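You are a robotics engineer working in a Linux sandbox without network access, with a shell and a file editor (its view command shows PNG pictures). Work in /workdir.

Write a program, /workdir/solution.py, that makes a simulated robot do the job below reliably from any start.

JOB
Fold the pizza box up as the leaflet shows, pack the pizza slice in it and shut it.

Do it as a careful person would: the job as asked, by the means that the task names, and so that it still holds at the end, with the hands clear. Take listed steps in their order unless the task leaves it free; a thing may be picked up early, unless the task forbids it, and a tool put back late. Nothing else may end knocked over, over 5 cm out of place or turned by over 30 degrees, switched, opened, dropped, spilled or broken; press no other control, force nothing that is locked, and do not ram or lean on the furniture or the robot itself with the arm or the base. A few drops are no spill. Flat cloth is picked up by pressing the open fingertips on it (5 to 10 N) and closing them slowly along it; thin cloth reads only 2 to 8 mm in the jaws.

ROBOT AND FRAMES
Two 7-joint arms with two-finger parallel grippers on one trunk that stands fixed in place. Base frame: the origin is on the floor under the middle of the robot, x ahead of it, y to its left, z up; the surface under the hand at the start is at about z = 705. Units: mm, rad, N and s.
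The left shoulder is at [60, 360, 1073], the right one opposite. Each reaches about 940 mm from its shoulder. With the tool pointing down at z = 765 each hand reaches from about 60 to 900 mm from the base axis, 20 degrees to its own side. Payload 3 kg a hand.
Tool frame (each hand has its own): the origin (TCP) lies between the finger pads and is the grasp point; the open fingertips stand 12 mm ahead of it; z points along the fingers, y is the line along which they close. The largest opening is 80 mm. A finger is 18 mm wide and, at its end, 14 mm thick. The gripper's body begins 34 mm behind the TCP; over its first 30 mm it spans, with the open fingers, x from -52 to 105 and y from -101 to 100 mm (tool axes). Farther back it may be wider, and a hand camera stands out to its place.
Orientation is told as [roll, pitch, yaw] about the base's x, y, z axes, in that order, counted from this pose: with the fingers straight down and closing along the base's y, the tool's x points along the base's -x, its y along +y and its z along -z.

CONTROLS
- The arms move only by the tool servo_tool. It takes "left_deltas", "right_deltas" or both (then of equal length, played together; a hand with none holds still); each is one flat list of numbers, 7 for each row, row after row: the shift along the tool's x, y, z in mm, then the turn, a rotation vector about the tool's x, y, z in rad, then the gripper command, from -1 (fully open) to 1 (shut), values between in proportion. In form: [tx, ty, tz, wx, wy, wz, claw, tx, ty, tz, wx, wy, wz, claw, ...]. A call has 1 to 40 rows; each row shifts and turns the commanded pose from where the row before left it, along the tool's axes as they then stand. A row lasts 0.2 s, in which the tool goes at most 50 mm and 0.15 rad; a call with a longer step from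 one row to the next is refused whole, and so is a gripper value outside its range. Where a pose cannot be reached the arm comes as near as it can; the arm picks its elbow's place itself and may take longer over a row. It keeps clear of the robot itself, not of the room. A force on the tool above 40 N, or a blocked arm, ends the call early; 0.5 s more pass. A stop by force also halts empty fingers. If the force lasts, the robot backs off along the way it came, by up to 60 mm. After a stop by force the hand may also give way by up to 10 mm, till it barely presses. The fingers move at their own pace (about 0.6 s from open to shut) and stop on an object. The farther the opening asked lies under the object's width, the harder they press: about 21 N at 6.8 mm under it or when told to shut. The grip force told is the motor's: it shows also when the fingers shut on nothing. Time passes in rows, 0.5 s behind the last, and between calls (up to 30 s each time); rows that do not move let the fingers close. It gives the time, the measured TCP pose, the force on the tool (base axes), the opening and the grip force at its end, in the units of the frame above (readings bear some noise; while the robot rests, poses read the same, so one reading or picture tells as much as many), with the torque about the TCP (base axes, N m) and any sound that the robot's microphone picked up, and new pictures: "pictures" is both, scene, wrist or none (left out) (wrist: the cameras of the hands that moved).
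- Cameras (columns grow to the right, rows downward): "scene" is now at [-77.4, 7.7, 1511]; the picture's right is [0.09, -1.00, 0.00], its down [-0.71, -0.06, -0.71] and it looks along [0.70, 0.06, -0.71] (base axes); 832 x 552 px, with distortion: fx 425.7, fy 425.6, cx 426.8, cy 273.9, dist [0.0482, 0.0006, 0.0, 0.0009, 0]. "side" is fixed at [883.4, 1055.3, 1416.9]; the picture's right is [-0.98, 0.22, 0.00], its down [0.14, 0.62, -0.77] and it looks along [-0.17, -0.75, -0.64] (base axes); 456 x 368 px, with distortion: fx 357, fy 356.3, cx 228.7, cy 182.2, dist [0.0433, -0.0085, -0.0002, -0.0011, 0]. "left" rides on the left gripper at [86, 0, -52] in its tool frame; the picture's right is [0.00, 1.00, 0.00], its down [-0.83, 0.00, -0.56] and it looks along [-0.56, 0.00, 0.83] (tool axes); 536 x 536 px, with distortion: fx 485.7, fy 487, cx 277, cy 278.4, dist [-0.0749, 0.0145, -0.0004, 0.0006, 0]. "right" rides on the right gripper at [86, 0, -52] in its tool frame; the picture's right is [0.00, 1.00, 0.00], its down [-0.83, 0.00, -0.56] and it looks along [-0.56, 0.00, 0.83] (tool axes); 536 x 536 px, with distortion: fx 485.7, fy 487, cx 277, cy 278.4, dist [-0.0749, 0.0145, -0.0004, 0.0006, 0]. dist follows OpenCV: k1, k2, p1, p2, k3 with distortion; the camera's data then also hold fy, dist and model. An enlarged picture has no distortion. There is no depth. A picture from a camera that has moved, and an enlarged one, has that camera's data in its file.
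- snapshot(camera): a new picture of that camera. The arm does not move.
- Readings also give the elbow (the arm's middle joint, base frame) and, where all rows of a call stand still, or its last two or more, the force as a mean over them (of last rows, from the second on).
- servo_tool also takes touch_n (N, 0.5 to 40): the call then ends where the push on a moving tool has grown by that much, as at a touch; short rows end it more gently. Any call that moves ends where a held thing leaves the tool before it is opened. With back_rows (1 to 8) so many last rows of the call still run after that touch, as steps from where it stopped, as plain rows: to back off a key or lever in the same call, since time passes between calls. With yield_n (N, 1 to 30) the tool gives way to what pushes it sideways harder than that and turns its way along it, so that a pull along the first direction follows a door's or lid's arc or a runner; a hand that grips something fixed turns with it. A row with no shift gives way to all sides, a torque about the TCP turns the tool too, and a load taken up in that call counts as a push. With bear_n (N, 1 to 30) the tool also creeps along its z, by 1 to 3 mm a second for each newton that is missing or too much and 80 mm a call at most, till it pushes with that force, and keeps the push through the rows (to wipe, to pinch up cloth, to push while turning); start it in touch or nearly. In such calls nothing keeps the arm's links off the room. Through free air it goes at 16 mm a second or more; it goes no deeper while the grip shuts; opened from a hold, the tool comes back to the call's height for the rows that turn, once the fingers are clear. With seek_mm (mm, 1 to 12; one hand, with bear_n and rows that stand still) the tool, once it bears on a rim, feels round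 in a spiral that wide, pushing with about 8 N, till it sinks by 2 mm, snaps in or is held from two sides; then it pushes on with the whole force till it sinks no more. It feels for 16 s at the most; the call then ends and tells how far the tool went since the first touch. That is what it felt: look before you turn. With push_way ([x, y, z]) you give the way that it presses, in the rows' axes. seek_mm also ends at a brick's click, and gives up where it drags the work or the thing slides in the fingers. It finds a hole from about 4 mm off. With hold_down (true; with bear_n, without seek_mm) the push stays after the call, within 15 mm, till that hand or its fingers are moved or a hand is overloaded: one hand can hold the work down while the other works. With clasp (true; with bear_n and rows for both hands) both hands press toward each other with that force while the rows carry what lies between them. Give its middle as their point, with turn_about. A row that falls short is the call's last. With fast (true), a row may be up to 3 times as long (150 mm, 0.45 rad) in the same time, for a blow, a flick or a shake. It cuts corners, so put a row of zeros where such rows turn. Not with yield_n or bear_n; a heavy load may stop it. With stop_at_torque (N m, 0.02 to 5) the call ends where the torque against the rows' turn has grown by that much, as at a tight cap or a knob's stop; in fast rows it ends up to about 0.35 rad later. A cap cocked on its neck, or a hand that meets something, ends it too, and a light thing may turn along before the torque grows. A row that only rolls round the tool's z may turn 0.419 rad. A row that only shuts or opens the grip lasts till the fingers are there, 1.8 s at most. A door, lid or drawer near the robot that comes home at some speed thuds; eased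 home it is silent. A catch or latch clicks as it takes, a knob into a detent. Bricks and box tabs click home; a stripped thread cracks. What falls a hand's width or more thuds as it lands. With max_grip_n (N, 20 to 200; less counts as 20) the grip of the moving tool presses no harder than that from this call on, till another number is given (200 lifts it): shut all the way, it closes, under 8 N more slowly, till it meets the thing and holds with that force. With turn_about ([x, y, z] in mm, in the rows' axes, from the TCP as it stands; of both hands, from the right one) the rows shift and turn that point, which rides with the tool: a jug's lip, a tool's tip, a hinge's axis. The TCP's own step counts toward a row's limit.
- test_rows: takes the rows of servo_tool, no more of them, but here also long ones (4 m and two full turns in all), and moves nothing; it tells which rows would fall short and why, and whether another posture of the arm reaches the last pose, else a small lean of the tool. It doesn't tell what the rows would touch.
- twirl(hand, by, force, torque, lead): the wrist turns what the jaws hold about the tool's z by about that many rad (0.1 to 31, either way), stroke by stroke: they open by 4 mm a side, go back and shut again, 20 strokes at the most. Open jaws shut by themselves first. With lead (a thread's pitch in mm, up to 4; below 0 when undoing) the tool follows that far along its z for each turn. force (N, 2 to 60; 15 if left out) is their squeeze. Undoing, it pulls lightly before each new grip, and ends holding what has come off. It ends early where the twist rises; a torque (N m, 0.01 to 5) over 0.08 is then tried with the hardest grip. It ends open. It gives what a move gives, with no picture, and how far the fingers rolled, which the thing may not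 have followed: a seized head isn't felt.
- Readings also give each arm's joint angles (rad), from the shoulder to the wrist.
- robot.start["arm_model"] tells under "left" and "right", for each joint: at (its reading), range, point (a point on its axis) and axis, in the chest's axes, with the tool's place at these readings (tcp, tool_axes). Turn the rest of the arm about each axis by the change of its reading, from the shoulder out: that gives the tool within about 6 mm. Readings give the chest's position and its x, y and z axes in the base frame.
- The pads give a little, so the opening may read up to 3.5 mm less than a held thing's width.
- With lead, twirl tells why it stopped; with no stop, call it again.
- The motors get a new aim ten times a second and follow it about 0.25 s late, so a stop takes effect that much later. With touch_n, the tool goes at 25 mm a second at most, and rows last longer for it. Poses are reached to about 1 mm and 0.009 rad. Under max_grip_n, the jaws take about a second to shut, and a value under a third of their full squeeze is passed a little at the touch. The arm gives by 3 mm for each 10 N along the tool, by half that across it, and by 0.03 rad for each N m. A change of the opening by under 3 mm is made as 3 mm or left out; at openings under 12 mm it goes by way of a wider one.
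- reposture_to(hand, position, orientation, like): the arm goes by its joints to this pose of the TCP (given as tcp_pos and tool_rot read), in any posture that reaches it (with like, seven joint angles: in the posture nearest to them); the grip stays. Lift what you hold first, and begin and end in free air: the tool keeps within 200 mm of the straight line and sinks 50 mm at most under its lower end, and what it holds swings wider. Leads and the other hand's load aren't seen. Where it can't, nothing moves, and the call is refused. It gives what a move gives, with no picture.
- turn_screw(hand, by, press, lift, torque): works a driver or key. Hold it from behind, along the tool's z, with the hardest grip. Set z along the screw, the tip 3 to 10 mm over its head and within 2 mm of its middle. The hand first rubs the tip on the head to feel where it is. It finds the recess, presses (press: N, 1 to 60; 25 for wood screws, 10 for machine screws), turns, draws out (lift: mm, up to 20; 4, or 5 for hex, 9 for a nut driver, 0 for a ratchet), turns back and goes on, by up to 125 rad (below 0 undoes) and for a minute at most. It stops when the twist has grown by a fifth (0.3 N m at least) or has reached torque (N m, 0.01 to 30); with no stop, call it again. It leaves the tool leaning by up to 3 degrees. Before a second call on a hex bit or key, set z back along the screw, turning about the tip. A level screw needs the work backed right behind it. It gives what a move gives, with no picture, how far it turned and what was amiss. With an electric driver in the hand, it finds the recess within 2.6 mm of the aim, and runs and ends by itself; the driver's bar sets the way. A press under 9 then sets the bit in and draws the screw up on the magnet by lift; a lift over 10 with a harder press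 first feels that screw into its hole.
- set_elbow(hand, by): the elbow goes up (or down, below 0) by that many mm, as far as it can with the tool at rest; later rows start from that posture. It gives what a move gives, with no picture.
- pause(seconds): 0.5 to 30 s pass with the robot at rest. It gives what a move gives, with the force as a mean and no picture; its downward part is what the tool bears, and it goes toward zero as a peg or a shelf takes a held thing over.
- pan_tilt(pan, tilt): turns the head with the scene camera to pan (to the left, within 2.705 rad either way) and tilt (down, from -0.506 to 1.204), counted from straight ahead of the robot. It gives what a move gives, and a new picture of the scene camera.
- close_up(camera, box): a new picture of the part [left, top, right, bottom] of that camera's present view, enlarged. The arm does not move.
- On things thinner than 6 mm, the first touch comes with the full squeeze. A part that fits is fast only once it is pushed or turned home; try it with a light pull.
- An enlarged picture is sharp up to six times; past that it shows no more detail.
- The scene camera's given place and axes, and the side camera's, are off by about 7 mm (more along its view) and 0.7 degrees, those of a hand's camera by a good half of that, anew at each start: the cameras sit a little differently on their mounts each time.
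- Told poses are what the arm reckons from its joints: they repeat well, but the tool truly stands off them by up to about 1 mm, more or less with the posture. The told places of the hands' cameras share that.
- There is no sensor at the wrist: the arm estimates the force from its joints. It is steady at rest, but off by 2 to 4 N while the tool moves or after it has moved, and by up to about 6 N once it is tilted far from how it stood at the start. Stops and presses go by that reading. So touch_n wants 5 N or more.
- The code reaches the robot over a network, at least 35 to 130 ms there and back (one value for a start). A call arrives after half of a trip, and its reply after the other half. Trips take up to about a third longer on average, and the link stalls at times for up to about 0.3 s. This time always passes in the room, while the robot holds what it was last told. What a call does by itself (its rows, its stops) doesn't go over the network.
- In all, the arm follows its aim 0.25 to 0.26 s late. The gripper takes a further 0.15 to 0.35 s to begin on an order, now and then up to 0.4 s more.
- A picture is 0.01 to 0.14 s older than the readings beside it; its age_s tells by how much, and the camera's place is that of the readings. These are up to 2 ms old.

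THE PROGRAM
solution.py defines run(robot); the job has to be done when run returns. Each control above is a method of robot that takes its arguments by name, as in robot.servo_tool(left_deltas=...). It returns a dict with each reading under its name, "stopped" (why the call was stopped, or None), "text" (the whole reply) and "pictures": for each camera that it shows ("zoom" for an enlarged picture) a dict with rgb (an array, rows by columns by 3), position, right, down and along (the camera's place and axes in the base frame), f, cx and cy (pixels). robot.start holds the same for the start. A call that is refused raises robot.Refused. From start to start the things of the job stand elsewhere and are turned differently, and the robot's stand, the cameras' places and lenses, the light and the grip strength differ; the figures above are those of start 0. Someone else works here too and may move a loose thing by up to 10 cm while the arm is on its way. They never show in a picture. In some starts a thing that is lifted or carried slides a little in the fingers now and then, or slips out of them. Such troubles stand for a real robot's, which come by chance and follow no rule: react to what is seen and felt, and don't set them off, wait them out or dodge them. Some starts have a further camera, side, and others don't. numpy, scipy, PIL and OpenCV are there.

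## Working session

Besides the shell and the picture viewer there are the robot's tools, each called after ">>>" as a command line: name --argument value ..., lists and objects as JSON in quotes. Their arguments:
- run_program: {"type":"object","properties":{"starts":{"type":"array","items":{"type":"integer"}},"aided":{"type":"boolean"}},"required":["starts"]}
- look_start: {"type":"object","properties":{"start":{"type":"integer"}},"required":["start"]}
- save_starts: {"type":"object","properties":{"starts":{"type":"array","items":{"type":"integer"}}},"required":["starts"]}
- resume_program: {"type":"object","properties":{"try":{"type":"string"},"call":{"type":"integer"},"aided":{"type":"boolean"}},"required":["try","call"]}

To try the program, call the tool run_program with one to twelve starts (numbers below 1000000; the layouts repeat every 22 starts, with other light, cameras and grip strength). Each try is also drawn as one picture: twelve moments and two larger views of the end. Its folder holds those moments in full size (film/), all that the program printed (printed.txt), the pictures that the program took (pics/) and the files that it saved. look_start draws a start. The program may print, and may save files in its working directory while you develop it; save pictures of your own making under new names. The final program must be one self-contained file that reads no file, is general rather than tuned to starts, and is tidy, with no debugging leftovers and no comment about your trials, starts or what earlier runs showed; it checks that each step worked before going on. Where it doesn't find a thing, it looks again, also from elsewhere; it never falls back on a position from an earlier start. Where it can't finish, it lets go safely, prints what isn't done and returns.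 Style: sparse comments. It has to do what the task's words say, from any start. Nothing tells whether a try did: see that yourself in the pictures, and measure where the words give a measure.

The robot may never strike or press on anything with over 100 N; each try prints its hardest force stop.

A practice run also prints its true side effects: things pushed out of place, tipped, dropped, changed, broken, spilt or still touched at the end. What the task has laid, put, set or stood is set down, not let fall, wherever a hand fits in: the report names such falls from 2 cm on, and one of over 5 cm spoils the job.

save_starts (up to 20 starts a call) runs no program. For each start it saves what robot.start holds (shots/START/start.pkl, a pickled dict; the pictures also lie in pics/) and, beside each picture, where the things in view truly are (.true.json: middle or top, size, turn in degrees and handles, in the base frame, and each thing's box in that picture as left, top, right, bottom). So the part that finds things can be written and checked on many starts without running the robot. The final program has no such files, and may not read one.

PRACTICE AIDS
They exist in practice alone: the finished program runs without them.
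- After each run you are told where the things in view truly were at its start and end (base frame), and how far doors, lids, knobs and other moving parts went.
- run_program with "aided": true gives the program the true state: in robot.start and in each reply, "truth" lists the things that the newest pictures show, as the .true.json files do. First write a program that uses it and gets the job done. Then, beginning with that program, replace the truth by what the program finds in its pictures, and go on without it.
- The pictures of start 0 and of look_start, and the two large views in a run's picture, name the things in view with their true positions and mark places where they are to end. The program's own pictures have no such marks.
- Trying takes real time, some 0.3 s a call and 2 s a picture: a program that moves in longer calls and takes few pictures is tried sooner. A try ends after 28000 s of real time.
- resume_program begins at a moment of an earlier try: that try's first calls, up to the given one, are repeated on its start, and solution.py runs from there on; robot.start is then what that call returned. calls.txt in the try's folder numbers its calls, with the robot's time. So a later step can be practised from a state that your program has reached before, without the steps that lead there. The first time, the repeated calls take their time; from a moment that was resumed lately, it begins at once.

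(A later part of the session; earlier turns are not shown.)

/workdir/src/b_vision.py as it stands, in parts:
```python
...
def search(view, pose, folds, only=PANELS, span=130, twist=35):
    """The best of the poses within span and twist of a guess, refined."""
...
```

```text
truly, at the end (base frame, mm): pizza box middle [525.0, 231.0, 707.0], turned -9.0 degrees; pizza slice middle [569.0, -84.0, 726.0], turned -86.0 degrees; pizza box inside top [525.0, 232.0, 708.0], turned -9.0 degrees; pizza box inner wall middle [499.0, 64.0, 706.0], turned to 0.0 degrees (shut 90.0, open 0.0); pizza box wall top middle [504.0, 96.0, 707.0], turned to -0.0 degrees (shut 90.0, open 0.0); pizza box front wall middle [509.0, 128.0, 707.0], turned to -0.0 degrees (shut 90.0, open 0.0); pizza box left front ear middle [405.0, 148.0, 707.0], turned to 0.1 degrees (shut 90.0, open 0.0); pizza box right front ear middle [614.0, 115.0, 707.0], turned to 0.0 degrees (shut 90.0, open 0.0); pizza plate middle [573.0, -84.0, 714.0], turned -86.0 degrees; pizza box lid middle [556.0, 431.0, 706.0], turned to 0.0 degrees (shut 90.0, open 0.0); pizza box left side middle [420.0, 247.0, 707.0], turned to 0.0 degrees (shut 90.0, open 0.0); pizza box right side middle [630.0, 214.0, 707.0], turned to -0.0 degrees (shut 90.0, open 0.0); pizza box lid flap middle [571.0, 523.0, 707.0], turned to 0.0 degrees (shut 90.0, open 0.0); pizza box right lid wing middle [650.0, 419.0, 707.0], turned to 0.0 degrees (shut 90.0, open 0.0); pizza box left lid wing middle [464.0, 449.0, 707.0], turned to 0.0 degrees (shut 90.0, open 0.0); pizza box back wall middle [541.0, 333.0, 706.0], turned to 0.0 degrees (shut 90.0, open 0.0)
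truly, parts that move: pizza box left back ear turns from 90 (shut) to 0 (open) degrees: 0 at the start, 0 to 0 on the way, 0 at the end; pizza box left lid wing turns from 90 (shut) to 0 (open) degrees: 0 at the start, 0 to 0 on the way, 0 at the end; pizza box back wall turns from 90 (shut) to 0 (open) degrees: -0 at the start, -0 to -0 on the way, 0 at the end; pizza box left side turns from 90 (shut) to 0 (open) degrees: -0 at the start, -0 to -0 on the way, 0 at the end; pizza box lid turns from 90 (shut) to 0 (open) degrees: 0 at the start, 0 to 0 on the way, 0 at the end; pizza box inner wall turns from 90 (shut) to 0 (open) degrees: -0 at the start, -0 to 0.1 on the way, 0 at the end; pizza box wall top turns from 90 (shut) to 0 (open) degrees: -0 at the start, -0 to 0.1 on the way, -0 at the end; pizza box lid flap turns from 90 (shut) to 0 (open) degrees: 0 at the start, 0 to 0 on the way, 0 at the end
[0] edge 381 plate [573. -84.] [573.0, -84.0, 714.0] [1]  (-0.8,4.1,-0.4 q1.0)  (-0.4,4.8,-0.2 q1.0) cal 0.3,0.9,0.0 at [525. 231.  -9.] W(-0.3,0.4,-0.2) [2] near=-0/0 (-0.3,0.7,-0.2 q1.0)   the panel has stayed at -0 degrees
near=-0/0 (-0.3,0.5,-0.2 q1.0) [2] near=-0/0 (-0.6,0.7,-0.2 q1.0)   the panel has stayed at -0 degrees
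near=-0/0 (-0.3,0.9,-0.1 q1.0) [2] near=-0/0 (-0.4,0.9,-0.1 q1.0)   the panel has stayed at -0 degrees
near=-0/0 (0.3,0.6,-0.1 q1.0) [2] near=-0/0 (0.4,0.8,-0.1 q1.0)   the panel has stayed at -0 degrees
Not done: the near side; the far side; the far back ear; the near back ear; the near front ear; the far front ear; the front wall; the inner wall; moving the tray to where both hands reach; the near wing; the far wing; the flap; the back wall; packing the slice; shutting the lid

start 13: the program ran to its end; ended at 845 s after 334 calls; force stops 0; side effects: none; picture: runs/053_start13/film.png
truly, at the start (base frame, mm): pizza box middle [589.0, 66.0, 706.0], turned 26.0 degrees; pizza slice middle [584.0, -278.0, 726.0], turned -76.0 degrees; pizza box inside top [588.0, 67.0, 708.0], turned 26.0 degrees; pizza plate middle [588.0, -276.0, 714.0], turned -76.0 degrees; pizza box right back ear middle [640.0, 202.0, 706.0], turned to 0.0 degrees (shut 90.0, open 0.0); pizza box right side middle [684.0, 113.0, 706.0], turned to -0.0 degrees (shut 90.0, open 0.0); pizza box back wall middle [543.0, 159.0, 706.0], turned to -0.0 degrees (shut 90.0, open 0.0); pizza box right lid wing middle [583.0, 292.0, 706.0], turned to 0.0 degrees (shut 90.0, open 0.0); pizza box right front ear middle [728.0, 23.0, 706.0], turned to -0.0 degrees (shut 90.0, open 0.0); pizza box left front ear middle [538.0, -71.0, 706.0], turned to -0.0 degrees (shut 90.0, open 0.0); pizza box lid middle [500.0, 247.0, 706.0], turned to 0.0 degrees (shut 90.0, open 0.0); pizza box front wall middle [635.0, -27.0, 706.0], turned to -0.0 degrees (shut 90.0, open 0.0); pizza box left back ear middle [450.0, 109.0, 706.0], turned to 0.0 degrees (shut 90.0, open 0.0); pizza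 box left side middle [494.0, 19.0, 706.0], turned to -0.0 degrees (shut 90.0, open 0.0); pizza box wall top middle [649.0, -57.0, 706.0], turned to -0.0 degrees (shut 90.0, open 0.0); pizza box inner wall middle [663.0, -86.0, 706.0], turned to -0.0 degrees (shut 90.0, open 0.0)
truly, at the end (base frame, mm): pizza box middle [566.0, 75.0, 706.0], turned 6.0 degrees; pizza box inside top [566.0, 77.0, 708.0], turned 6.0 degrees; pizza box wall top middle [574.0, 4.0, 766.0], turned to 85.5 degrees (shut 90.0, open 0.0); pizza box front wall middle [574.0, 1.0, 736.0], turned to 89.5 degrees (shut 90.0, open 0.0); pizza box inner wall middle [573.0, 8.0, 737.0], turned to 93.8 degrees (shut 90.0, open 0.0); pizza box lid flap middle [573.0, 13.0, 739.0], turned to 87.0 degrees (shut 90.0, open 0.0); pizza box back wall middle [558.0, 150.0, 736.0], turned to 87.9 degrees (shut 90.0, open 0.0); pizza box lid middle [565.0, 82.0, 765.0], turned to 92.9 degrees (shut 90.0, open 0.0); pizza plate middle [588.0, -276.0, 714.0], turned -76.0 degrees; pizza box right lid wing middle [635.0, 87.0, 742.0], turned to 94.6 degrees (shut 90.0, open 0.0); pizza box left lid wing middle [495.0, 71.0, 742.0], turned to 92.0 degrees (shut 90.0, open 0.0); pizza box right side middle [642.0, 83.0, 736.0], turned to 89.4 degrees (shut 90.0, open 0.0); pizza box left side middle [490.0, 67.0, 736.0], turned to 89.4 degrees (shut 90.0, open 0.0); pizza box leaflet middle [951.0, 343.0, 838.0], turned -89.0 degrees
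truly, parts that move: pizza box right back ear turns from 90 (shut) to 0 (open) degrees: 0 at the start, -29.7 to 147 on the way, 89.3 at the end; pizza box right side turns from 90 (shut) to 0 (open) degrees: -0 at the start, -0 to 148.9 on the way, 89.4 at the end; pizza box back wall turns from 90 (shut) to 0 (open) degrees: -0 at the start, -1.5 to 90.4 on the way, 87.9 at the end; pizza box right lid wing turns from 90 (shut) to 0 (open) degrees: 0 at the start, 0 to 159.7 on the way, 94.6 at the end; pizza box right front ear turns from 90 (shut) to 0 (open) degrees: -0 at the start, -29.3 to 144.6 on the way, 89.9 at the end; pizza box left front ear turns from 90 (shut) to 0 (open) degrees: -0 at the start, -27.8 to 145.5 on the way, 89.6 at the end; pizza box lid turns from 90 (shut) to 0 (open) degrees: 0 at the start, -1.7 to 92.9 on the way, 92.9 at the end; pizza box front wall turns from 90 (shut) to 0 (open) degrees: -0 at the start, -2.4 to 90.5 on the way, 89.5 at the end
[0] edge 381 plate [ 587. -285.] [588.0, -276.0, 714.0] [1]  (-2.2,0.7,0.1 q1.0)  (-2.6,0.0,0.1 q1.0) cal 0.1,0.5,0.1 at [533. 181.  -0.] W(-0.2,0.6,0.0) [2] near=34/34 (-0.4,1.1,0.3 q1.0)  (-0.9,1.1,-0.1 q1.0) [3] far=34/34 (0.3,0.9,-0.2 q1.0)  (-0.4,0.7,-0.1 q0.9) [4] [5] [6] [7] [8]  (-1.1,-0.6,0.2 q1.0) top=34/34 (-1.0,-0.6,0.1 q1.0)  (-1.5,-0.5,-0.1 q0.9) [9] [10]  (-0.2,0.9,0.1 q1.0) W(-0.1,0.8,0.1)  (0.0,0.7,0.1 q1.0)  (-0.0,2.6,0.1 q1.0) W(-0.1,2.1,0.0) [11] near_wing=34/35 (-0.3,2.7,-0.0 q1.0) near_wing=96/95 (-0.1,2.3,-0.0 q1.0) [12] far_wing=34/35 (-0.6,2.1,-0.2 q1.0) far_wing=96/95 (-0.9,2.2,-0.2 q0.9) [13] flap=34/37 (-3.2,1.5,-0.5 q1.0) flap=69/67 (-2.3,2.8,-0.3 q1.0) [14] W(-0.0,1.5,-0.0) back=17/19 (-1.3,2.3,0.0 q0.8) back=36/34 (-1.5,1.7,0.1 q0.9) [15]  (-1.5,-1.6,0.2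 q1.0) W(-0.7,0.4,-0.5)  (-1.4,-1.6,0.2 q1.0) [16] W(0.1,2.4,0.7) lid=92/93 (-0.1,2.7,0.2 q0.9) The box is folded, packed and shut.

start 5: the program ran to its end; ended at 813 s after 332 calls; force stops 0; side effects: pizza slice broken; picture: runs/053_start5/film.png
truly, at the start (base frame, mm): pizza box middle [637.0, 255.0, 706.0], turned 14.0 degrees; pizza slice middle [630.0, -77.0, 726.0], turned -93.0 degrees; pizza box inside top [637.0, 257.0, 708.0], turned 14.0 degrees; pizza plate middle [635.0, -77.0, 714.0], turned -93.0 degrees; pizza box left back ear middle [511.0, 327.0, 706.0], turned to 0.0 degrees (shut 90.0, open 0.0); pizza box left lid wing middle [497.0, 433.0, 706.0], turned to 0.0 degrees (shut 90.0, open 0.0); pizza box left side middle [534.0, 230.0, 706.0], turned to -0.0 degrees (shut 90.0, open 0.0); pizza box back wall middle [613.0, 356.0, 706.0], turned to -0.0 degrees (shut 90.0, open 0.0); pizza box lid middle [589.0, 452.0, 706.0], turned to 0.0 degrees (shut 90.0, open 0.0); pizza box left front ear middle [558.0, 133.0, 706.0], turned to -0.0 degrees (shut 90.0, open 0.0); pizza box inner wall middle [677.0, 91.0, 706.0], turned to -0.0 degrees (shut 90.0, open 0.0); pizza box wall top middle [670.0, 122.0, 706.0], turned to -0.0 degrees (shut 90.0, open 0.0); pizza box lid flap middle [567.0, 543.0, 706.0], turned to 0.0 degrees (shut 90.0, open 0.0); pizza box front wall middle [662.0, 154.0, 706.0], turned to -0.0 degrees (shut 90.0, open 0.0); pizza box right lid wing middle [680.0, 477.0, 706.0], turned to 0.0 degrees (shut 90.0, open 0.0); pizza box right back ear middle [716.0, 378.0, 706.0], turned to 0.0 degrees (shut 90.0, open 0.0)
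truly, at the end (base frame, mm): pizza box middle [569.0, 131.0, 706.0], turned 5.0 degrees; pizza slice middle [568.0, 132.0, 724.0], turned -85.0 degrees; pizza box inside top [568.0, 133.0, 708.0], turned 5.0 degrees; pizza box wall top middle [575.0, 60.0, 765.0], turned to 91.5 degrees (shut 90.0, open 0.0); pizza box front wall middle [575.0, 57.0, 736.0], turned to 89.5 degrees (shut 90.0, open 0.0); pizza box lid flap middle [574.0, 69.0, 740.0], turned to 87.3 degrees (shut 90.0, open 0.0); pizza box inner wall middle [574.0, 64.0, 736.0], turned to 87.8 degrees (shut 90.0, open 0.0); pizza plate middle [635.0, -77.0, 714.0], turned -93.0 degrees; pizza box left front ear middle [528.0, 57.0, 736.0], turned to 89.6 degrees (shut 90.0, open 0.0); pizza box right front ear middle [622.0, 65.0, 736.0], turned to 89.6 degrees (shut 90.0, open 0.0); pizza box back wall middle [562.0, 206.0, 736.0], turned to 87.9 degrees (shut 90.0, open 0.0); pizza box lid middle [568.0, 138.0, 765.0], turned to 92.5 degrees (shut 90.0, open 0.0); pizza box left back ear middle [516.0, 198.0, 736.0], turned to 89.5 degrees (shut 90.0, open 0.0); pizza box right back ear middle [610.0, 206.0, 736.0], turned to 89.5 degrees (shut 90.0, open 0.0); pizza box left lid wing middle [497.0, 129.0, 743.0], turned to 91.9 degrees (shut 90.0, open 0.0); pizza box right lid wing middle [638.0, 141.0, 743.0], turned to 95.1 degrees (shut 90.0, open 0.0)
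truly, parts that move: pizza box left back ear turns from 90 (shut) to 0 (open) degrees: 0 at the start, -27.9 to 148.3 on the way, 89.5 at the end; pizza box left lid wing turns from 90 (shut) to 0 (open) degrees: 0 at the start, 0 to 159.6 on the way, 91.9 at the end; pizza box left side turns from 90 (shut) to 0 (open) degrees: -0 at the start, -0.4 to 148.4 on the way, 89.7 at the end; pizza box back wall turns from 90 (shut) to 0 (open) degrees: -0 at the start, -5.4 to 90.4 on the way, 87.9 at the end; pizza box lid turns from 90 (shut) to 0 (open) degrees: 0 at the start, -1.2 to 92.5 on the way, 92.5 at the end; pizza box left front ear turns from 90 (shut) to 0 (open) degrees: -0 at the start, -27.8 to 143.8 on the way, 89.6 at the end; pizza box inner wall turns from 90 (shut) to 0 (open) degrees: -0 at the start, -3.6 to 108.9 on the way, 87.8 at the end; pizza box wall top turns from 90 (shut) to 0 (open) degrees: -0 at the start, -0.2 to 123.9 on the way, 91.5 at the end
[0] edge 429 plate [632. -78.] [635.0, -77.0, 714.0] [1]  (-4.5,3.8,-0.0 q1.0)  (-6.4,1.5,-0.1 q0.5) cal 0.1,-0.9,-0.1 at [528. 226.   1.] W(-0.1,-0.8,-0.3) [2] near=34/35 (-0.7,-0.4,-0.1 q1.0)  (-0.4,-0.8,-0.3 q1.0) [3] far=34/35 (0.2,-0.2,-0.6 q0.9)  (-0.0,-0.8,-0.4 q0.9) [4] [5] [6] [7] [8]  (-1.2,-0.7,-0.0 q1.0) top=34/31 (-1.2,-1.5,-0.3 q0.9)  (-1.5,-1.9,-0.4 q0.9) [9] [10]  (-0.4,-1.3,-0.4 q1.0) W(-0.2,-0.9,-0.4)  (-0.3,-1.7,-0.4 q1.0)  (-1.2,1.4,-0.4 q1.0) W(-1.2,0.9,-0.4) [11] near_wing=34/37 (-1.6,0.9,-0.4 q1.0) near_wing=96/95 (-1.2,1.0,-0.4 q0.9) [12] far_wing=34/37 (-1.4,0.9,-0.4 q1.0) far_wing=96/96 (-1.5,1.1,-0.4 q0.9) [13] flap=34/38 (-3.0,-0.6,-0.8 q1.0) flap=69/68 (-1.1,0.5,-0.1 q1.0) [14] W(0.1,-1.5,-0.3) back=17/18 (-3.1,-1.2,-0.5 q0.9) back=34/34 (-3.2,-0.6,-0.4 q0.9) [15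]  (-1.6,-1.3,-0.1 q1.0) W(-0.9,0.9,0.2)  (-1.5,-1.7,-0.0 q1.0) [16] W(-1.2,3.3,0.4) lid=92/92 (-1.3,4.7,-0.2 q1.0) The box is folded, packed and shut.

start 31: the program ran to its end; ended at 842 s after 341 calls; force stops 0; side effects: none; picture: runs/053_start31/film.png
truly, at the start (base frame, mm): pizza box middle [669.0, 197.0, 706.0], turned -13.0 degrees; pizza slice middle [666.0, -186.0, 726.0], turned -92.0 degrees; pizza box inside top [670.0, 199.0, 708.0], turned -13.0 degrees; pizza box left back ear middle [588.0, 319.0, 706.0], turned to 0.0 degrees (shut 90.0, open 0.0); pizza box left side middle [566.0, 221.0, 706.0], turned to -0.0 degrees (shut 90.0, open 0.0); pizza box left front ear middle [544.0, 123.0, 706.0], turned to -0.0 degrees (shut 90.0, open 0.0); pizza plate middle [670.0, -186.0, 714.0], turned -92.0 degrees; pizza box left lid wing middle [623.0, 419.0, 706.0], turned to 0.0 degrees (shut 90.0, open 0.0); pizza box back wall middle [692.0, 299.0, 706.0], turned to -0.0 degrees (shut 90.0, open 0.0); pizza box inner wall middle [632.0, 32.0, 706.0], turned to -0.0 degrees (shut 90.0, open 0.0); pizza box wall top middle [639.0, 64.0, 706.0], turned to -0.0 degrees (shut 90.0, open 0.0); pizza box lid middle [714.0, 395.0, 706.0], turned to 0.0 degrees (shut 90.0, open 0.0); pizza box front wall middle [646.0, 96.0, 706.0], turned to -0.0 degrees (shut 90.0, open 0.0); pizza box lid flap middle [735.0, 486.0, 706.0], turned to 0.0 degrees (shut 90.0, open 0.0); pizza box right back ear middle [795.0, 271.0, 706.0], turned to 0.0 degrees (shut 90.0, open 0.0); pizza box right side middle [773.0, 174.0, 706.0], turned to -0.0 degrees (shut 90.0, open 0.0)
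truly, at the end (base frame, mm): pizza box middle [589.0, 78.0, 706.0], turned 6.0 degrees; pizza box inside top [589.0, 80.0, 708.0], turned 6.0 degrees; pizza box wall top middle [596.0, 7.0, 766.0], turned to 85.4 degrees (shut 90.0, open 0.0); pizza box front wall middle [596.0, 4.0, 736.0], turned to 89.5 degrees (shut 90.0, open 0.0); pizza box lid flap middle [595.0, 16.0, 740.0], turned to 87.3 degrees (shut 90.0, open 0.0); pizza box inner wall middle [596.0, 11.0, 737.0], turned to 93.9 degrees (shut 90.0, open 0.0); pizza box left front ear middle [549.0, 3.0, 736.0], turned to 89.6 degrees (shut 90.0, open 0.0); pizza box right front ear middle [643.0, 12.0, 736.0], turned to 89.6 degrees (shut 90.0, open 0.0); pizza plate middle [670.0, -186.0, 714.0], turned -92.0 degrees; pizza box back wall middle [582.0, 153.0, 736.0], turned to 87.9 degrees (shut 90.0, open 0.0); pizza box lid middle [589.0, 85.0, 765.0], turned to 92.6 degrees (shut 90.0, open 0.0); pizza box left back ear middle [535.0, 144.0, 736.0], turned to 89.5 degrees (shut 90.0, open 0.0); pizza box right back ear middle [629.0, 153.0, 736.0], turned to 89.5 degrees (shut 90.0, open 0.0); pizza box left lid wing middle [518.0, 75.0, 743.0], turned to 92.3 degrees (shut 90.0, open 0.0); pizza box right lid wing middle [659.0, 89.0, 743.0], turned to 94.0 degrees (shut 90.0, open 0.0); pizza box left side middle [513.0, 71.0, 736.0], turned to 89.4 degrees (shut 90.0, open 0.0)
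truly, parts that move: pizza box left back ear turns from 90 (shut) to 0 (open) degrees: 0 at the start, -27.8 to 148 on the way, 89.5 at the end; pizza box left side turns from 90 (shut) to 0 (open) degrees: -0 at the start, -0 to 148.3 on the way, 89.4 at the end; pizza box left front ear turns from 90 (shut) to 0 (open) degrees: -0 at the start, -27.8 to 144.8 on the way, 89.6 at the end; pizza box left lid wing turns from 90 (shut) to 0 (open) degrees: 0 at the start, 0 to 159.7 on the way, 92.3 at the end; pizza box back wall turns from 90 (shut) to 0 (open) degrees: -0 at the start, -2.9 to 90.4 on the way, 87.9 at the end; pizza box inner wall turns from 90 (shut) to 0 (open) degrees: -0 at the start, -0 to 128 on the way, 93.9 at the end; pizza box wall top turns from 90 (shut) to 0 (open) degrees: -0 at the start, -0.2 to 88.2 on the way, 85.4 at the end; pizza box lid turns from 90 (shut) to 0 (open) degrees: 0 at the start, -0.7 to 92.6 on the way, 92.6 at the end
[0] edge 432 plate [ 666. -190.] [670.0, -186.0, 714.0] [1]  (-5.7,0.4,0.3 q1.0)  (-5.4,-0.6,0.1 q1.0) cal -1.4,0.4,-0.1 at [550. 176.  -0.] W(-1.4,1.2,-0.1) [2] near=34/35 (-1.3,0.9,0.0 q1.0)  (-1.6,0.7,0.0 q1.0) [3] far=34/34 (-1.1,1.2,-0.6 q0.9)  (-1.6,0.9,-0.1 q0.9) [4] [5] [6] [7] [8]  (-2.2,-3.3,-0.1 q1.0) top=34/34 (-2.3,-2.4,-0.0 q1.0)  (-2.4,-2.6,-0.2 q0.9) [9] [10]  (-1.1,0.7,0.1 q1.0) W(-1.1,0.8,0.1)  (-0.8,1.1,0.0 q1.0)  (-0.8,2.9,-0.1 q1.0) W(-1.0,2.4,-0.1) [11] near_wing=34/35 (-1.3,3.4,-0.0 q1.0) near_wing=96/95 (-1.1,2.7,-0.1 q1.0) [12] far_wing=34/36 (-1.1,2.9,-0.0 q1.0) far_wing=96/94 (-1.1,2.7,0.0 q0.9) [13] flap=34/37 (-3.3,1.4,-0.5 q1.0) flap=69/67 (-2.4,2.8,-0.1 q1.0) [14] W(-0.8,3.2,0.3) back=17/17 (-2.3,2.9,-0.1 q0.9) back=36/34 (-1.8,2.5,-0.1 q0.9) [15]  (-2.7,-2.3,-0.1 q1.0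) W(-1.0,0.4,0.3)  (-2.8,-2.4,-0.0 q1.0) [16] W(-0.6,1.4,0.5) lid=88/93 (-0.7,2.9,0.3 q0.7) The box is folded, packed and shut.

start 117: the program ran to its end; ended at 858 s after 370 calls; force stops 0; side effects: none; picture: runs/053_start117/film.png
truly, at the start (base frame, mm): pizza box middle [654.0, 172.0, 706.0], turned -20.0 degrees; pizza slice middle [665.0, -188.0, 726.0], turned -89.0 degrees; pizza box inside top [654.0, 174.0, 708.0], turned -20.0 degrees; pizza box left back ear middle [588.0, 302.0, 706.0], turned to 0.0 degrees (shut 90.0, open 0.0); pizza box left side middle [554.0, 208.0, 706.0], turned to -0.0 degrees (shut 90.0, open 0.0); pizza plate middle [669.0, -188.0, 714.0], turned -89.0 degrees; pizza box left lid wing middle [634.0, 397.0, 706.0], turned to 0.0 degrees (shut 90.0, open 0.0); pizza box left front ear middle [520.0, 114.0, 706.0], turned to -0.0 degrees (shut 90.0, open 0.0); coffee mill crank middle [790.0, -537.0, 903.0], turned to 0.0 degrees (shut 0.0, open 360.0); pizza box back wall middle [689.0, 270.0, 706.0], turned to -0.0 degrees (shut 90.0, open 0.0); coffee mill middle [790.0, -470.0, 788.0], turned -90.0 degrees; pizza box lid middle [722.0, 362.0, 706.0], turned to 0.0 degrees (shut 90.0, open 0.0); coffee mill drawer middle [768.0, -470.0, 737.0], slid to 0.0 (shut 0.0, open 75.0); pizza box front wall middle [619.0, 74.0, 706.0], turned to -0.0 degrees (shut 90.0, open 0.0); coffee pad middle [900.0, -375.0, 723.0], turned 0.0 degrees; pizza box inner wall middle [597.0, 13.0, 706.0], turned to -0.0 degrees (shut 90.0, open 0.0)
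truly, at the end (base frame, mm): pizza box middle [587.0, 79.0, 706.0], turned 5.0 degrees; pizza slice middle [588.0, 80.0, 724.0], turned -85.0 degrees; pizza box inside top [587.0, 81.0, 708.0], turned 5.0 degrees; pizza box wall top middle [593.0, 8.0, 765.0], turned to 92.1 degrees (shut 90.0, open 0.0); pizza box front wall middle [594.0, 5.0, 736.0], turned to 89.5 degrees (shut 90.0, open 0.0); pizza box lid flap middle [593.0, 17.0, 739.0], turned to 86.9 degrees (shut 90.0, open 0.0); pizza box inner wall middle [593.0, 12.0, 736.0], turned to 87.2 degrees (shut 90.0, open 0.0); pizza box right front ear middle [640.0, 13.0, 736.0], turned to 89.6 degrees (shut 90.0, open 0.0); pizza box left front ear middle [546.0, 4.0, 736.0], turned to 89.6 degrees (shut 90.0, open 0.0); pizza plate middle [669.0, -188.0, 714.0], turned -89.0 degrees; pizza box back wall middle [581.0, 154.0, 736.0], turned to 87.9 degrees (shut 90.0, open 0.0); pizza box lid middle [587.0, 86.0, 764.0], turned to 92.9 degrees (shut 90.0, open 0.0); pizza box left back ear middle [534.0, 146.0, 736.0], turned to 89.5 degrees (shut 90.0, open 0.0); pizza box right back ear middle [628.0, 154.0, 736.0], turned to 89.5 degrees (shut 90.0, open 0.0); pizza box right lid wing middle [657.0, 89.0, 742.0], turned to 94.5 degrees (shut 90.0, open 0.0); pizza box left lid wing middle [516.0, 77.0, 742.0], turned to 92.4 degrees (shut 90.0, open 0.0)
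truly, parts that move: pizza box left back ear turns from 90 (shut) to 0 (open) degrees: 0 at the start, -29 to 147.9 on the way, 89.5 at the end; pizza box left side turns from 90 (shut) to 0 (open) degrees: -0 at the start, -1.5 to 148.7 on the way, 89.8 at the end; pizza box left lid wing turns from 90 (shut) to 0 (open) degrees: 0 at the start, 0 to 159.5 on the way, 92.4 at the end; pizza box left front ear turns from 90 (shut) to 0 (open) degrees: -0 at the start, -28.6 to 145.4 on the way, 89.6 at the end; coffee mill crank turns from 0 (shut) to 360 (open) degrees: 0 at the start, 0 to 0 on the way, 0 at the end; pizza box back wall turns from 90 (shut) to 0 (open) degrees: -0 at the start, -1.9 to 90.4 on the way, 87.9 at the end; pizza box lid turns from 90 (shut) to 0 (open) degrees: 0 at the start, -1.3 to 92.9 on the way, 92.9 at the end; coffee mill drawer slides from 0 (shut) to 75 (open) mm: 0 at the start, 0 to 0 on the way, 0 at the end
[0] edge 430 plate [ 666. -189.] [669.0, -188.0, 714.0] [1]  (0.7,-1.2,-0.0 q1.0)  (1.7,-0.1,0.4 q0.9) cal -0.1,0.1,0.1 at [547. 178.  -1.] W(-0.6,1.1,0.1) [2] near=34/36 (-0.0,1.3,0.0 q1.0)  (-0.6,1.4,0.0 q1.0) [3] far=34/35 (-0.2,1.5,0.2 q1.0)  (-0.4,0.9,0.1 q0.9) [4] [5] [6] [7] [8]  (-1.2,-0.9,0.4 q1.0) top=34/32 (-1.7,-0.8,0.3 q1.0)  (-1.4,-1.6,0.1 q0.9) [9] [10]  (-0.0,1.3,0.2 q1.0) W(0.3,1.0,0.2)  (0.2,0.5,0.2 q1.0)  (0.8,3.0,0.1 q1.0) W(1.1,2.8,0.2) [11] near_wing=34/35 (-0.1,3.0,-0.0 q1.0) near_wing=96/95 (0.4,3.5,0.1 q1.0) [12] far_wing=34/36 (0.5,2.8,0.1 q1.0) far_wing=96/95 (0.6,3.2,0.2 q0.9) [13] flap=34/38 (-1.4,1.1,-0.0 q1.0) flap=69/68 (-0.9,2.1,0.3 q1.0) [14] W(0.7,1.9,0.4) back=17/17 (-1.0,2.2,0.1 q0.9) back=34/34 (-1.3,1.6,0.0 q0.9) [15]  (-0.9,-1.1,0.0 q1.0) W(-0.1,0.9,-0.1)  (-1.2,-1.2,0.0 q1.0)   the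 slice is not in the box
 (-1.1,-1.2,0.0 q1.0) [15]  (-1.0,-1.5,0.0 q1.0) W(-0.9,0.8,-0.5)  (-1.4,-1.9,0.0 q1.0) [16] W(-0.1,2.7,0.3) lid=92/93 (0.9,3.3,0.4 q0.9) The box is folded, packed and shut.

start 8: the program ran to its end; ended at 210 s after 109 calls; force stops 0; side effects: none; picture: runs/053_start8/film.png
truly, at the start (base frame, mm): pizza box middle [630.0, 131.0, 706.0], turned 10.0 degrees; pizza slice middle [586.0, -232.0, 726.0], turned -85.0 degrees; pizza box inside top [630.0, 133.0, 708.0], turned 10.0 degrees; pizza box left back ear middle [508.0, 212.0, 706.0], turned to 0.0 degrees (shut 90.0, open 0.0); pizza box left lid wing middle [502.0, 318.0, 706.0], turned to 0.0 degrees (shut 90.0, open 0.0); pizza plate middle [590.0, -232.0, 714.0], turned -85.0 degrees; pizza box left side middle [525.0, 113.0, 706.0], turned to -0.0 degrees (shut 90.0, open 0.0); pizza box back wall middle [612.0, 234.0, 706.0], turned to -0.0 degrees (shut 90.0, open 0.0); pizza box lid middle [595.0, 331.0, 706.0], turned to 0.0 degrees (shut 90.0, open 0.0); pizza box lid flap middle [579.0, 423.0, 706.0], turned to 0.0 degrees (shut 90.0, open 0.0); pizza box left front ear middle [543.0, 15.0, 706.0], turned to -0.0 degrees (shut 90.0, open 0.0); pizza box right lid wing middle [688.0, 350.0, 706.0], turned to 0.0 degrees (shut 90.0, open 0.0); pizza box right back ear middle [717.0, 248.0, 706.0], turned to 0.0 degrees (shut 90.0, open 0.0); pizza box inner wall middle [659.0, -35.0, 706.0], turned to -0.0 degrees (shut 90.0, open 0.0); pizza box front wall middle [648.0, 29.0, 706.0], turned to -0.0 degrees (shut 90.0, open 0.0); pizza box wall top middle [654.0, -3.0, 706.0], turned to -0.0 degrees (shut 90.0, open 0.0)
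truly, at the end (base frame, mm): pizza box middle [523.0, 182.0, 707.0], turned 1.0 degrees; pizza slice middle [586.0, -232.0, 726.0], turned -85.0 degrees; pizza box inside top [523.0, 183.0, 708.0], turned 1.0 degrees; pizza box inner wall middle [525.0, 13.0, 706.0], turned to 0.0 degrees (shut 90.0, open 0.0); pizza box wall top middle [524.0, 45.0, 707.0], turned to -0.0 degrees (shut 90.0, open 0.0); pizza box front wall middle [524.0, 78.0, 707.0], turned to -0.0 degrees (shut 90.0, open 0.0); pizza box left front ear middle [418.0, 80.0, 707.0], turned to 0.0 degrees (shut 90.0, open 0.0); pizza box right front ear middle [630.0, 83.0, 707.0], turned to 0.0 degrees (shut 90.0, open 0.0); pizza box lid middle [520.0, 384.0, 706.0], turned to 0.0 degrees (shut 90.0, open 0.0); pizza box left side middle [416.0, 180.0, 707.0], turned to 0.0 degrees (shut 90.0, open 0.0); pizza box right side middle [629.0, 183.0, 707.0], turned to 0.0 degrees (shut 90.0, open 0.0); pizza box lid flap middle [519.0, 478.0, 707.0], turned to 0.0 degrees (shut 90.0, open 0.0); pizza box right lid wing middle [614.0, 389.0, 707.0], turned to 0.1 degrees (shut 90.0, open 0.0); pizza box left lid wing middle [426.0, 386.0, 707.0], turned to 0.0 degrees (shut 90.0, open 0.0); pizza box back wall middle [521.0, 285.0, 706.0], turned to 0.0 degrees (shut 90.0, open 0.0); pizza plate middle [590.0, -232.0, 714.0], turned -85.0 degrees
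truly, parts that move: pizza box left back ear turns from 90 (shut) to 0 (open) degrees: 0 at the start, 0 to 0 on the way, 0 at the end; pizza box left lid wing turns from 90 (shut) to 0 (open) degrees: 0 at the start, 0 to 0 on the way, 0 at the end; pizza box left side turns from 90 (shut) to 0 (open) degrees: -0 at the start, -0 to -0 on the way, 0 at the end; pizza box back wall turns from 90 (shut) to 0 (open) degrees: -0 at the start, -0 to -0 on the way, 0 at the end; pizza box lid turns from 90 (shut) to 0 (open) degrees: 0 at the start, 0 to 0 on the way, 0 at the end; pizza box lid flap turns from 90 (shut) to 0 (open) degrees: 0 at the start, 0 to 0 on the way, 0 at the end; pizza box left front ear turns from 90 (shut) to 0 (open) degrees: -0 at the start, -0 to -0 on the way, 0 at the end; pizza box right lid wing turns from 90 (shut) to 0 (open) degrees: 0 at the start, 0 to 0.1 on the way, 0.1 at the end
[0] edge 372 plate [ 583. -234.] [590.0, -232.0, 714.0] [1]  (3.4,3.2,0.3 q0.9)  (-0.0,5.5,-0.4 q0.7) cal -0.3,0.7,-0.3 at [523. 182.   1.] W(-0.0,0.9,-0.3) [2] near=-0/0 (-0.4,1.0,-0.3 q0.9)   the panel has stayed at -0 degrees
near=-0/0 (-0.0,1.0,-0.3 q1.0) [2] near=-0/0 (-0.2,1.3,-0.2 q0.9)   the panel has stayed at -0 degrees
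near=-0/0 (-0.2,1.2,-0.3 q1.0) [2] near=-0/0 (-0.2,0.9,-0.3 q0.9)   the panel has stayed at -0 degrees
near=-0/0 (-0.6,0.9,-0.3 q0.9) [2] near=-0/0 (-0.4,1.1,-0.3 q0.9)   the panel has stayed at -0 degrees
Not done: the near side; the far side; the far back ear; the near back ear; the near front ear; the far front ear; the front wall; the inner wall; moving the tray to where both hands reach; the near wing; the far wing; the flap; the back wall; packing the slice; shutting the lid
```

```bash
cd /workdir; cd runs; for s in 10 8 56 13 44; do echo "=== $s"; awk '/^STEP 2/{f++} /SEE/{if(f)exit} f==1' 053_start$s/trace.txt | cut -c1-130 | sed 's/serv //;s/<stand_up//;s/@.*//' ; done
```

```text
=== 10
STEP 2
41 72.9 swing<pry l tip -160.3,-34.6,87.2 F -0.4,-0.2,1.1 g 0.0 20.6N 
42 74.1 repo keep_elbow<swing 
43 76.8 pry l tip -156.1,-35.2,-1.7 F -0.8,-0.5,1.7 g 0.0 21.2N 
44 78.0 pry l tip -153.8,-35.5,-1.4 F -1.9,-0.6,0.9 g 0.0 20.8N 
45 79.0 pry l tip -153.6,-35.5,-1.4 F -12.0,1.9,5.2 g 0.0 20.9N 
46 86.4 pry l tip -108.9,-34.9,51.8 F -1.1,0.6,0.1 g 0.0 20.6N 
47 88.8 pry l tip -165.6,-34.7,32.7 F 1.7,-0.2,1.8 g 0.0 21.3N 
48 91.9 swing<go l tip -0.5,228.4,267.9 F -0.3,1.1,0.6 g 79.9 0.0N 
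49  snap view<view 
=== 8
STEP 2
42 75.4 swing<pry l tip -160.2,-34.9,86.2 F -0.0,-0.1,0.1 g 0.0 16.1N 
43 76.6 repo keep_elbow<swing 
44 79.4 pry l tip -155.2,-35.1,-1.3 F 0.4,0.3,0.8 g 0.0 16.2N 
45 80.5 pry l tip -154.3,-34.8,-0.9 F -6.8,1.4,1.3 g 0.0 16.6N 
46 81.7 pry l tip -154.2,-34.7,-0.9 F -11.6,2.2,2.1 g 0.0 16.8N 
47 82.6 pry l tip -154.2,-34.8,-0.8 F -16.5,3.1,3.6 g 0.0 16.5N 
48 90.0 pry l tip -106.4,-35.5,53.2 F -1.6,-0.2,-0.5 g 0.0 16.5N 
49 92.3 pry l tip -164.6,-34.8,33.5 F 1.2,0.1,-0.6 g 0.0 16.0N 
50 96.0 swing<go l tip -0.4,227.7,269.0 F -1.2,-0.5,1.0 g 79.8 0.1N 
51  snap view<view 
=== 56
STEP 2
59 104.7 swing<pry l tip -159.4,-34.7,87.9 F -0.4,1.0,0.8 g 0.0 21.3N 
60 105.9 repo keep_elbow<swing 
61 108.7 pry l tip -156.1,-35.3,-2.3 F -2.2,0.8,0.6 g 0.0 21.1N 
62 109.9 pry l tip -155.3,-34.9,-1.8 F -7.4,2.9,3.9 g 0.0 21.5N 
63 111.1 pry l tip -155.2,-34.9,-1.7 F -14.2,0.3,4.2 g 0.0 21.2N 
64 112.1 pry l tip -155.2,-34.9,-1.7 F -19.3,3.3,5.7 g 0.0 20.8N 
65 119.6 pry l tip -107.1,-34.7,51.7 F 0.2,0.0,0.8 g 0.0 21.4N 
66 122.0 pry l tip -165.5,-34.9,33.3 F -0.1,1.5,-1.9 g 0.0 21.2N 
67 125.2 swing<go l tip 0.5,228.0,268.0 F 0.2,0.3,0.0 g 79.7 0.0N 
68  snap view<view 
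=== 13
STEP 2
36 69.0 swing<pry l tip -159.8,-35.9,90.2 F -0.9,1.7,0.1 g 0.0 33.7N 
37 70.7 repo keep_elbow<swing 
38 72.2 repo keep_elbow<swing 
39 73.6 repo keep_elbow<swing 
40 76.5 pry l tip -156.3,-34.5,1.6 F -6.8,3.5,9.7 g 0.0 33.7N 
41 78.1 pry l tip -153.4,-34.7,2.0 F -0.9,3.6,2.3 g 0.0 33.7N 
42 79.4 pry l tip -149.5,-34.3,2.2 F -0.3,-0.0,0.7 g 0.0 34.3N 
43 80.4 pry l tip -148.4,-34.3,1.8 F -0.6,0.9,3.0 g 0.0 33.7N 
44 81.2 pry l tip -148.3,-34.3,1.8 F -5.0,2.1,4.6 g 0.0 34.0N 
45 82.1 pry l tip -148.0,-34.2,1.8 F -7.3,2.7,5.5 g 0.0 33.6N 
46 82.9 pry l tip -147.4,-34.2,1.8 F -9.2,4.1,4.8 g 0.0 33.7N 
47 83.8 pry l tip -146.3,-33.9,1.8 F -11.0,5.0,3.9 g 0.0 33.8N 
48 91.2 pry l tip -102.0,-34.7,55.1 F -4.3,1.6,0.2 g 0.0 34.1N near=73 
49 93.7 pry l tip -164.7,-33.4,33.5 F -0.6,1.5,0.7 g 0.0 33.8N near=34 
50 96.7 swing<go l tip 0.2,229.1,267.8 F -1.4,0.8,-0.8 g 80.0 0.1N 
51  snap view<view 
=== 44
STEP 2
39 71.4 swing<pry l tip -161.4,-36.1,88.6 F -0.2,1.6,0.8 g 0.0 24.1N 
40 74.2 pry l tip -156.8,-35.9,-0.6 F 0.3,-1.2,1.3 g 0.0 23.7N 
41 75.5 pry l tip -154.0,-35.3,0.1 F -0.5,-1.5,0.0 g 0.0 22.8N 
42 76.7 pry l tip -151.1,-35.3,-0.3 F -1.3,-1.6,0.6 g 0.0 23.4N 
43 77.5 pry l tip -149.6,-35.3,0.1 F -1.3,-0.5,1.1 g 0.0 23.3N 
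44 78.4 pry l tip -148.4,-35.4,-0.3 F -3.2,-1.9,2.3 g 0.0 23.6N 
45 79.2 pry l tip -147.7,-34.9,-0.3 F -5.6,1.1,1.8 g 0.0 23.7N 
46 80.0 pry l tip -146.7,-34.9,-0.4 F -6.7,1.9,2.0 g 0.0 23.5N 
47 80.7 pry l tip -145.4,-34.4,-0.3 F -7.7,2.6,1.6 g 0.0 23.7N 
48 81.5 pry l tip -144.2,-34.3,-0.5 F -8.5,2.4,1.5 g 0.0 23.1N 
49 82.4 pry l tip -143.2,-34.1,-0.8 F -9.7,4.3,1.4 g 0.0 23.8N near=-2 
50 89.8 pry l tip -99.8,-36.3,54.3 F -6.3,-1.6,2.6 g 0.0 23.4N near=74 
51 92.3 pry l tip -166.2,-35.8,34.1 F 0.9,-1.4,0.4 g 0.0 23.5N near=35 
52 96.0 swing<go l tip 0.0,228.0,267.6 F -0.9,-1.0,-1.0 g 80.0 0.2N 
53  snap view<view 
```

```bash
cd /workdir; cat > dev/prys.py <<'E'
import re,glob,sys,numpy as np
for run in sorted(glob.glob('/workdir/runs/'+sys.argv[1])):
    step=0; cur=[]; out=[]
    for l in open(run+'/trace.txt'):
        if l.startswith('STEP'): step=int(l.split()[1])
        m=re.match(r'\d+ \S+ serv pry<\S+ [lr] tip (\S+) F (\S+)',l)
        if m: cur.append((np.array(m[1].split(','),float),np.array(m[2].split(','),float),l))
        elif cur:
            way,L={2:((-1,0,0),135.8),3:((1,0,0),135.8),8:((0,-1,0),197.5),11:((-1,0,0),122.5),12:((1,0,0),122.5),13:((0,1,0),320.5)}[step]
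            r=lambda c:c[0]@way-14-L; f=lambda c:c[1]@way
            low=[c for c in cur if c[0][2]<8]; ok=bool(re.search(r'=[3-9]\d',cur[-2][2])) if len(cur)>1 else 0
            out.append(f"{step}{'' if ok else 'X'}:z{low[0][0][2]:.1f}/F{low[0][1][2]:.0f}/r{r(low[-1]):.1f}/z{low[-1][0][2]:.1f}"); cur=[]
    print(run[14:17],run[23:],*out)
E
python3 dev/prys.py "05[03]*"
```

```text
050 44 2:z-2.9/F2/r-5.5/z-5.0 3:z1.6/F8/r-7.7/z1.9 8:z1.2/F11/r-2.3/z1.6 11:z-1.5/F2/r-5.9/z-1.1 12:z2.2/F7/r-4.9/z2.8 13:z1.3/F8/r-2.2/z1.3
050 50 2:z-0.4/F-2/r-7.2/z-2.0 3:z2.1/F8/r-7.6/z2.3 8:z2.1/F11/r-1.8/z2.4 11:z0.1/F-1/r-5.5/z-0.2 12:z2.4/F7/r-2.3/z2.7 13:z1.6/F8/r-3.5/z2.1
050 56 2:z1.2/F15/r-1.9/z1.7 3:z1.8/F10/r-6.8/z2.1 8:z1.5/F8/r-0.7/z1.6
050 58 2:z1.5/F11/r-2.2/z1.8 3:z1.6/F9/r-8.5/z1.8 8:z1.7/F10/r-2.0/z1.8
050 61 2:z-0.5/F1/r-5.2/z-0.6 3:z1.5/F9/r-7.5/z1.7 8:z1.5/F5/r-2.3/z1.5 11:z-1.6/F2/r-6.5/z-2.2 12:z2.3/F9/r-3.1/z3.4 13:z1.4/F9/r-3.4/z1.3
050 64 2:z-2.9/F2/r-6.8/z-4.5 3:z2.8/F8/r-4.2/z2.9 8:z1.3/F4/r-2.9/z1.6 11:z2.4/F14/r-3.2/z2.9 12:z3.2/F6/r-2.2/z3.8 13:z2.0/F10/r-2.4/z2.2
053 10 2X:z-1.7/F2/r3.8/z-1.4 2X:z-0.2/F2/r3.8/z1.5 2X:z-3.3/F1/r4.6/z-4.6 2X:z-2.3/F2/r4.0/z-2.0
053 117 2:z-1.3/F-1/r-8.9/z-1.2 3:z1.8/F10/r-10.9/z1.7 8:z0.9/F7/r-2.2/z0.8 11:z2.1/F12/r-2.5/z2.2 12:z2.1/F6/r-1.6/z2.8 13:z1.5/F9/r-3.8/z1.7
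053 13 2:z1.6/F10/r-3.5/z1.8 3:z1.8/F8/r-4.3/z1.9 8:z1.0/F11/r-1.9/z1.1 11:z1.9/F13/r-2.1/z2.2 12:z2.2/F11/r-4.6/z2.2 13:z1.2/F7/r-2.6/z1.6
053 31 2:z-0.7/F0/r-7.3/z-0.9 3:z1.7/F8/r-4.4/z1.7 8:z0.6/F10/r-4.6/z0.9 11:z2.2/F12/r-4.2/z2.4 12:z2.1/F8/r-1.5/z3.2 13:z1.5/F6/r-2.5/z1.6
053 44 2:z-0.6/F1/r-6.6/z-0.8 3:z1.5/F6/r-6.0/z1.9 8:z1.1/F8/r-1.5/z1.4 11:z-1.9/F1/r-4.1/z-1.7 12:z2.5/F8/r-4.0/z2.8 13:z1.5/F11/r-3.9/z1.6
053 5 2:z-1.1/F-1/r-7.8/z-1.4 3:z1.3/F8/r-6.2/z1.3 8:z1.5/F10/r-2.1/z1.3 11:z-1.7/F-0/r-7.2/z-2.5 12:z1.9/F8/r-5.1/z2.3 13:z1.0/F7/r-2.1/z1.2
053 56 2X:z-2.3/F1/r5.4/z-1.7 2X:z-0.8/F0/r5.8/z-0.3 2X:z-1.2/F1/r5.7/z-1.0 2:z1.4/F12/r-4.0/z1.8 3:z1.6/F13/r-5.8/z1.8 8:z1.5/F9/r-1.1/z1.9 11:z1.9/F11/r-7.7/z2.2 12:z2.3/F5/r-3.6/z3.2 13:z1.6/F8/r-3.4/z1.8
053 61 2:z-1.6/F2/r-9.2/z-3.1 3:z1.4/F5/r-4.6/z2.4 8:z1.5/F6/r-2.6/z1.8 11:z-1.6/F0/r-4.3/z-1.6 12:z2.0/F8/r-5.2/z2.6 13:z1.3/F10/r-2.3/z1.3
053 7 2:z0.1/F-2/r-8.4/z-0.0 3:z2.1/F8/r-7.1/z2.2 8:z1.2/F9/r-3.5/z1.5 11X:z1.8/F5/r6.7/z2.2 11:z2.6/F10/r-7.3/z2.7 12:z2.6/F5/r-3.4/z3.6 13:z1.5/F5/r-2.7/z1.8
053 8 2X:z-1.3/F1/r4.4/z-0.8 2X:z-1.4/F2/r4.6/z-1.1 2X:z-2.9/F1/r4.8/z-3.8 2X:z-1.2/F1/r4.2/z-1.0
```

```bash
cd /workdir/runs; awk '/^STEP 1$/{f++} /^STEP 2/{exit} f' 053_start56/trace.txt | cut -c1-200 | sed 's/serv //' | head -32
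```

```text
STEP 1
4 5.8 swing<go l tip -0.4,228.1,267.4 F -1.2,1.8,0.3 g 80.1 0.1N @601.0,223.1,25.5 
5  snap view<view @601.0,223.1,25.5 
  SEE  (-1.2,-1.6,-0.2 q0.9)
6 7.6 swing<press l tip -0.7,215.1,137.9 F -0.9,-0.0,0.4 g 0.0 20.6N @601.0,223.1,25.5 
7 9.8 press<slide l tip -0.3,214.9,3.5 F -0.1,1.0,0.4 g 0.0 20.5N @601.0,223.1,25.5 
8 12.0 bear<bear_down l tip -0.3,214.9,3.1 F -3.1,2.5,8.4 g 0.0 20.8N @601.0,223.1,25.5 
9 15.4 swing<press r tip -44.6,-101.0,138.9 F -0.5,1.0,-1.0 g 0.0 18.5N @601.0,223.1,25.5 
10 18.3 press<slide r tip -44.8,-99.4,7.2 F -1.2,-0.5,-1.0 g 0.0 17.8N @601.0,223.1,25.5 
11 20.5 bear<bear_down r tip -45.0,-99.5,5.8 F -4.1,-2.4,8.8 g 0.0 17.7N @601.7,223.2,25.7 
12 25.2 slide<place_blank l tip 3.0,215.7,3.1 F -4.2,0.6,8.6 g 0.0 20.8N r tip -51.7,-95.7,5.6 F 7.9,-1.5,12.5 g 0.0 18.4N @527.2,244.0,-6.5 
13 26.8 swing<go r tip -55.2,-95.9,131.3 F 0.5,0.6,-1.1 g 0.0 18.3N @527.2,244.0,-6.5 
14 30.1 swing<go r tip 0.4,-197.3,268.3 F -1.1,-0.5,-0.7 g 79.9 0.0N @527.1,243.9,-6.5 
15 31.4 repo keep_elbow<swing @527.2,243.7,-6.5 
16 33.0 repo keep_elbow<swing @527.2,243.7,-6.5 
17 34.6 swing<go l tip 2.5,215.1,135.0 F 0.8,1.7,0.9 g 0.0 21.0N @527.2,243.7,-6.5 
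18 36.2 swing<go l tip 0.5,227.9,268.9 F 0.2,1.1,0.9 g 80.1 0.1N @527.3,243.7,-6.5 
19  snap view<view @527.3,243.7,-6.5 
  SEE  (-6.3,-1.5,-0.3 q0.9)
20 39.1 swing<press l tip -0.6,214.8,137.6 F -0.7,0.5,-0.1 g 0.0 21.3N @527.2,243.7,-6.5 
21 40.4 repo keep_elbow<swing @527.2,243.7,-6.5 
22 41.9 repo keep_elbow<swing @527.2,243.7,-6.5 
23 43.2 repo keep_elbow<swing @527.2,243.7,-6.5 
24 45.4 press<slide l tip 0.2,215.2,3.6 F -0.3,1.6,0.5 g 0.0 20.9N @527.2,243.7,-6.5 
25 47.6 bear<bear_down l tip 0.3,215.2,3.4 F -2.7,1.3,8.7 g 0.0 20.4N @527.2,243.7,-6.5 
26 50.8 swing<press r tip -45.2,-99.4,139.3 F 0.3,-0.4,-0.8 g 0.0 21.4N @527.2,243.7,-6.5 
27 53.0 press<slide r tip -45.1,-99.1,7.6 F -0.7,0.3,-0.2 g 0.0 20.7N @527.2,243.7,-6.5 
28 55.2 bear<bear_down r tip -45.0,-99.3,5.6 F -1.6,-2.8,7.9 g 0.0 20.9N @527.2,243.7,-6.5 
29 56.1 slide<place_blank l tip -6.5,217.3,3.4 F -1.2,1.0,0.4 g 4.8 0.2N r tip -40.5,-97.4,6.1 F 0.6,0.4,-1.4 g 0.0 20.8N @526.0,244.2,-7.6 !stopped in row 1 (left hand): the force on the tool pa
30 58.7 free_hands<recover l tip -6.6,216.9,237.8 F -0.6,1.6,1.0 g 0.0 0.1N r tip -40.2,-99.7,237.9 F 2.6,-0.0,-2.0 g 0.0 21.4N @526.0,244.2,-7.6 
31 59.9 swing<go r tip -40.5,-99.1,263.0 F 0.6,0.4,-2.0 g 0.0 20.6N @526.0,244.2,-7.6 
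32 63.1 swing<go r tip 0.1,-198.0,267.9 F 0.3,1.3,-1.2 g 80.1 0.2N @526.0,244.3,-7.7 
```

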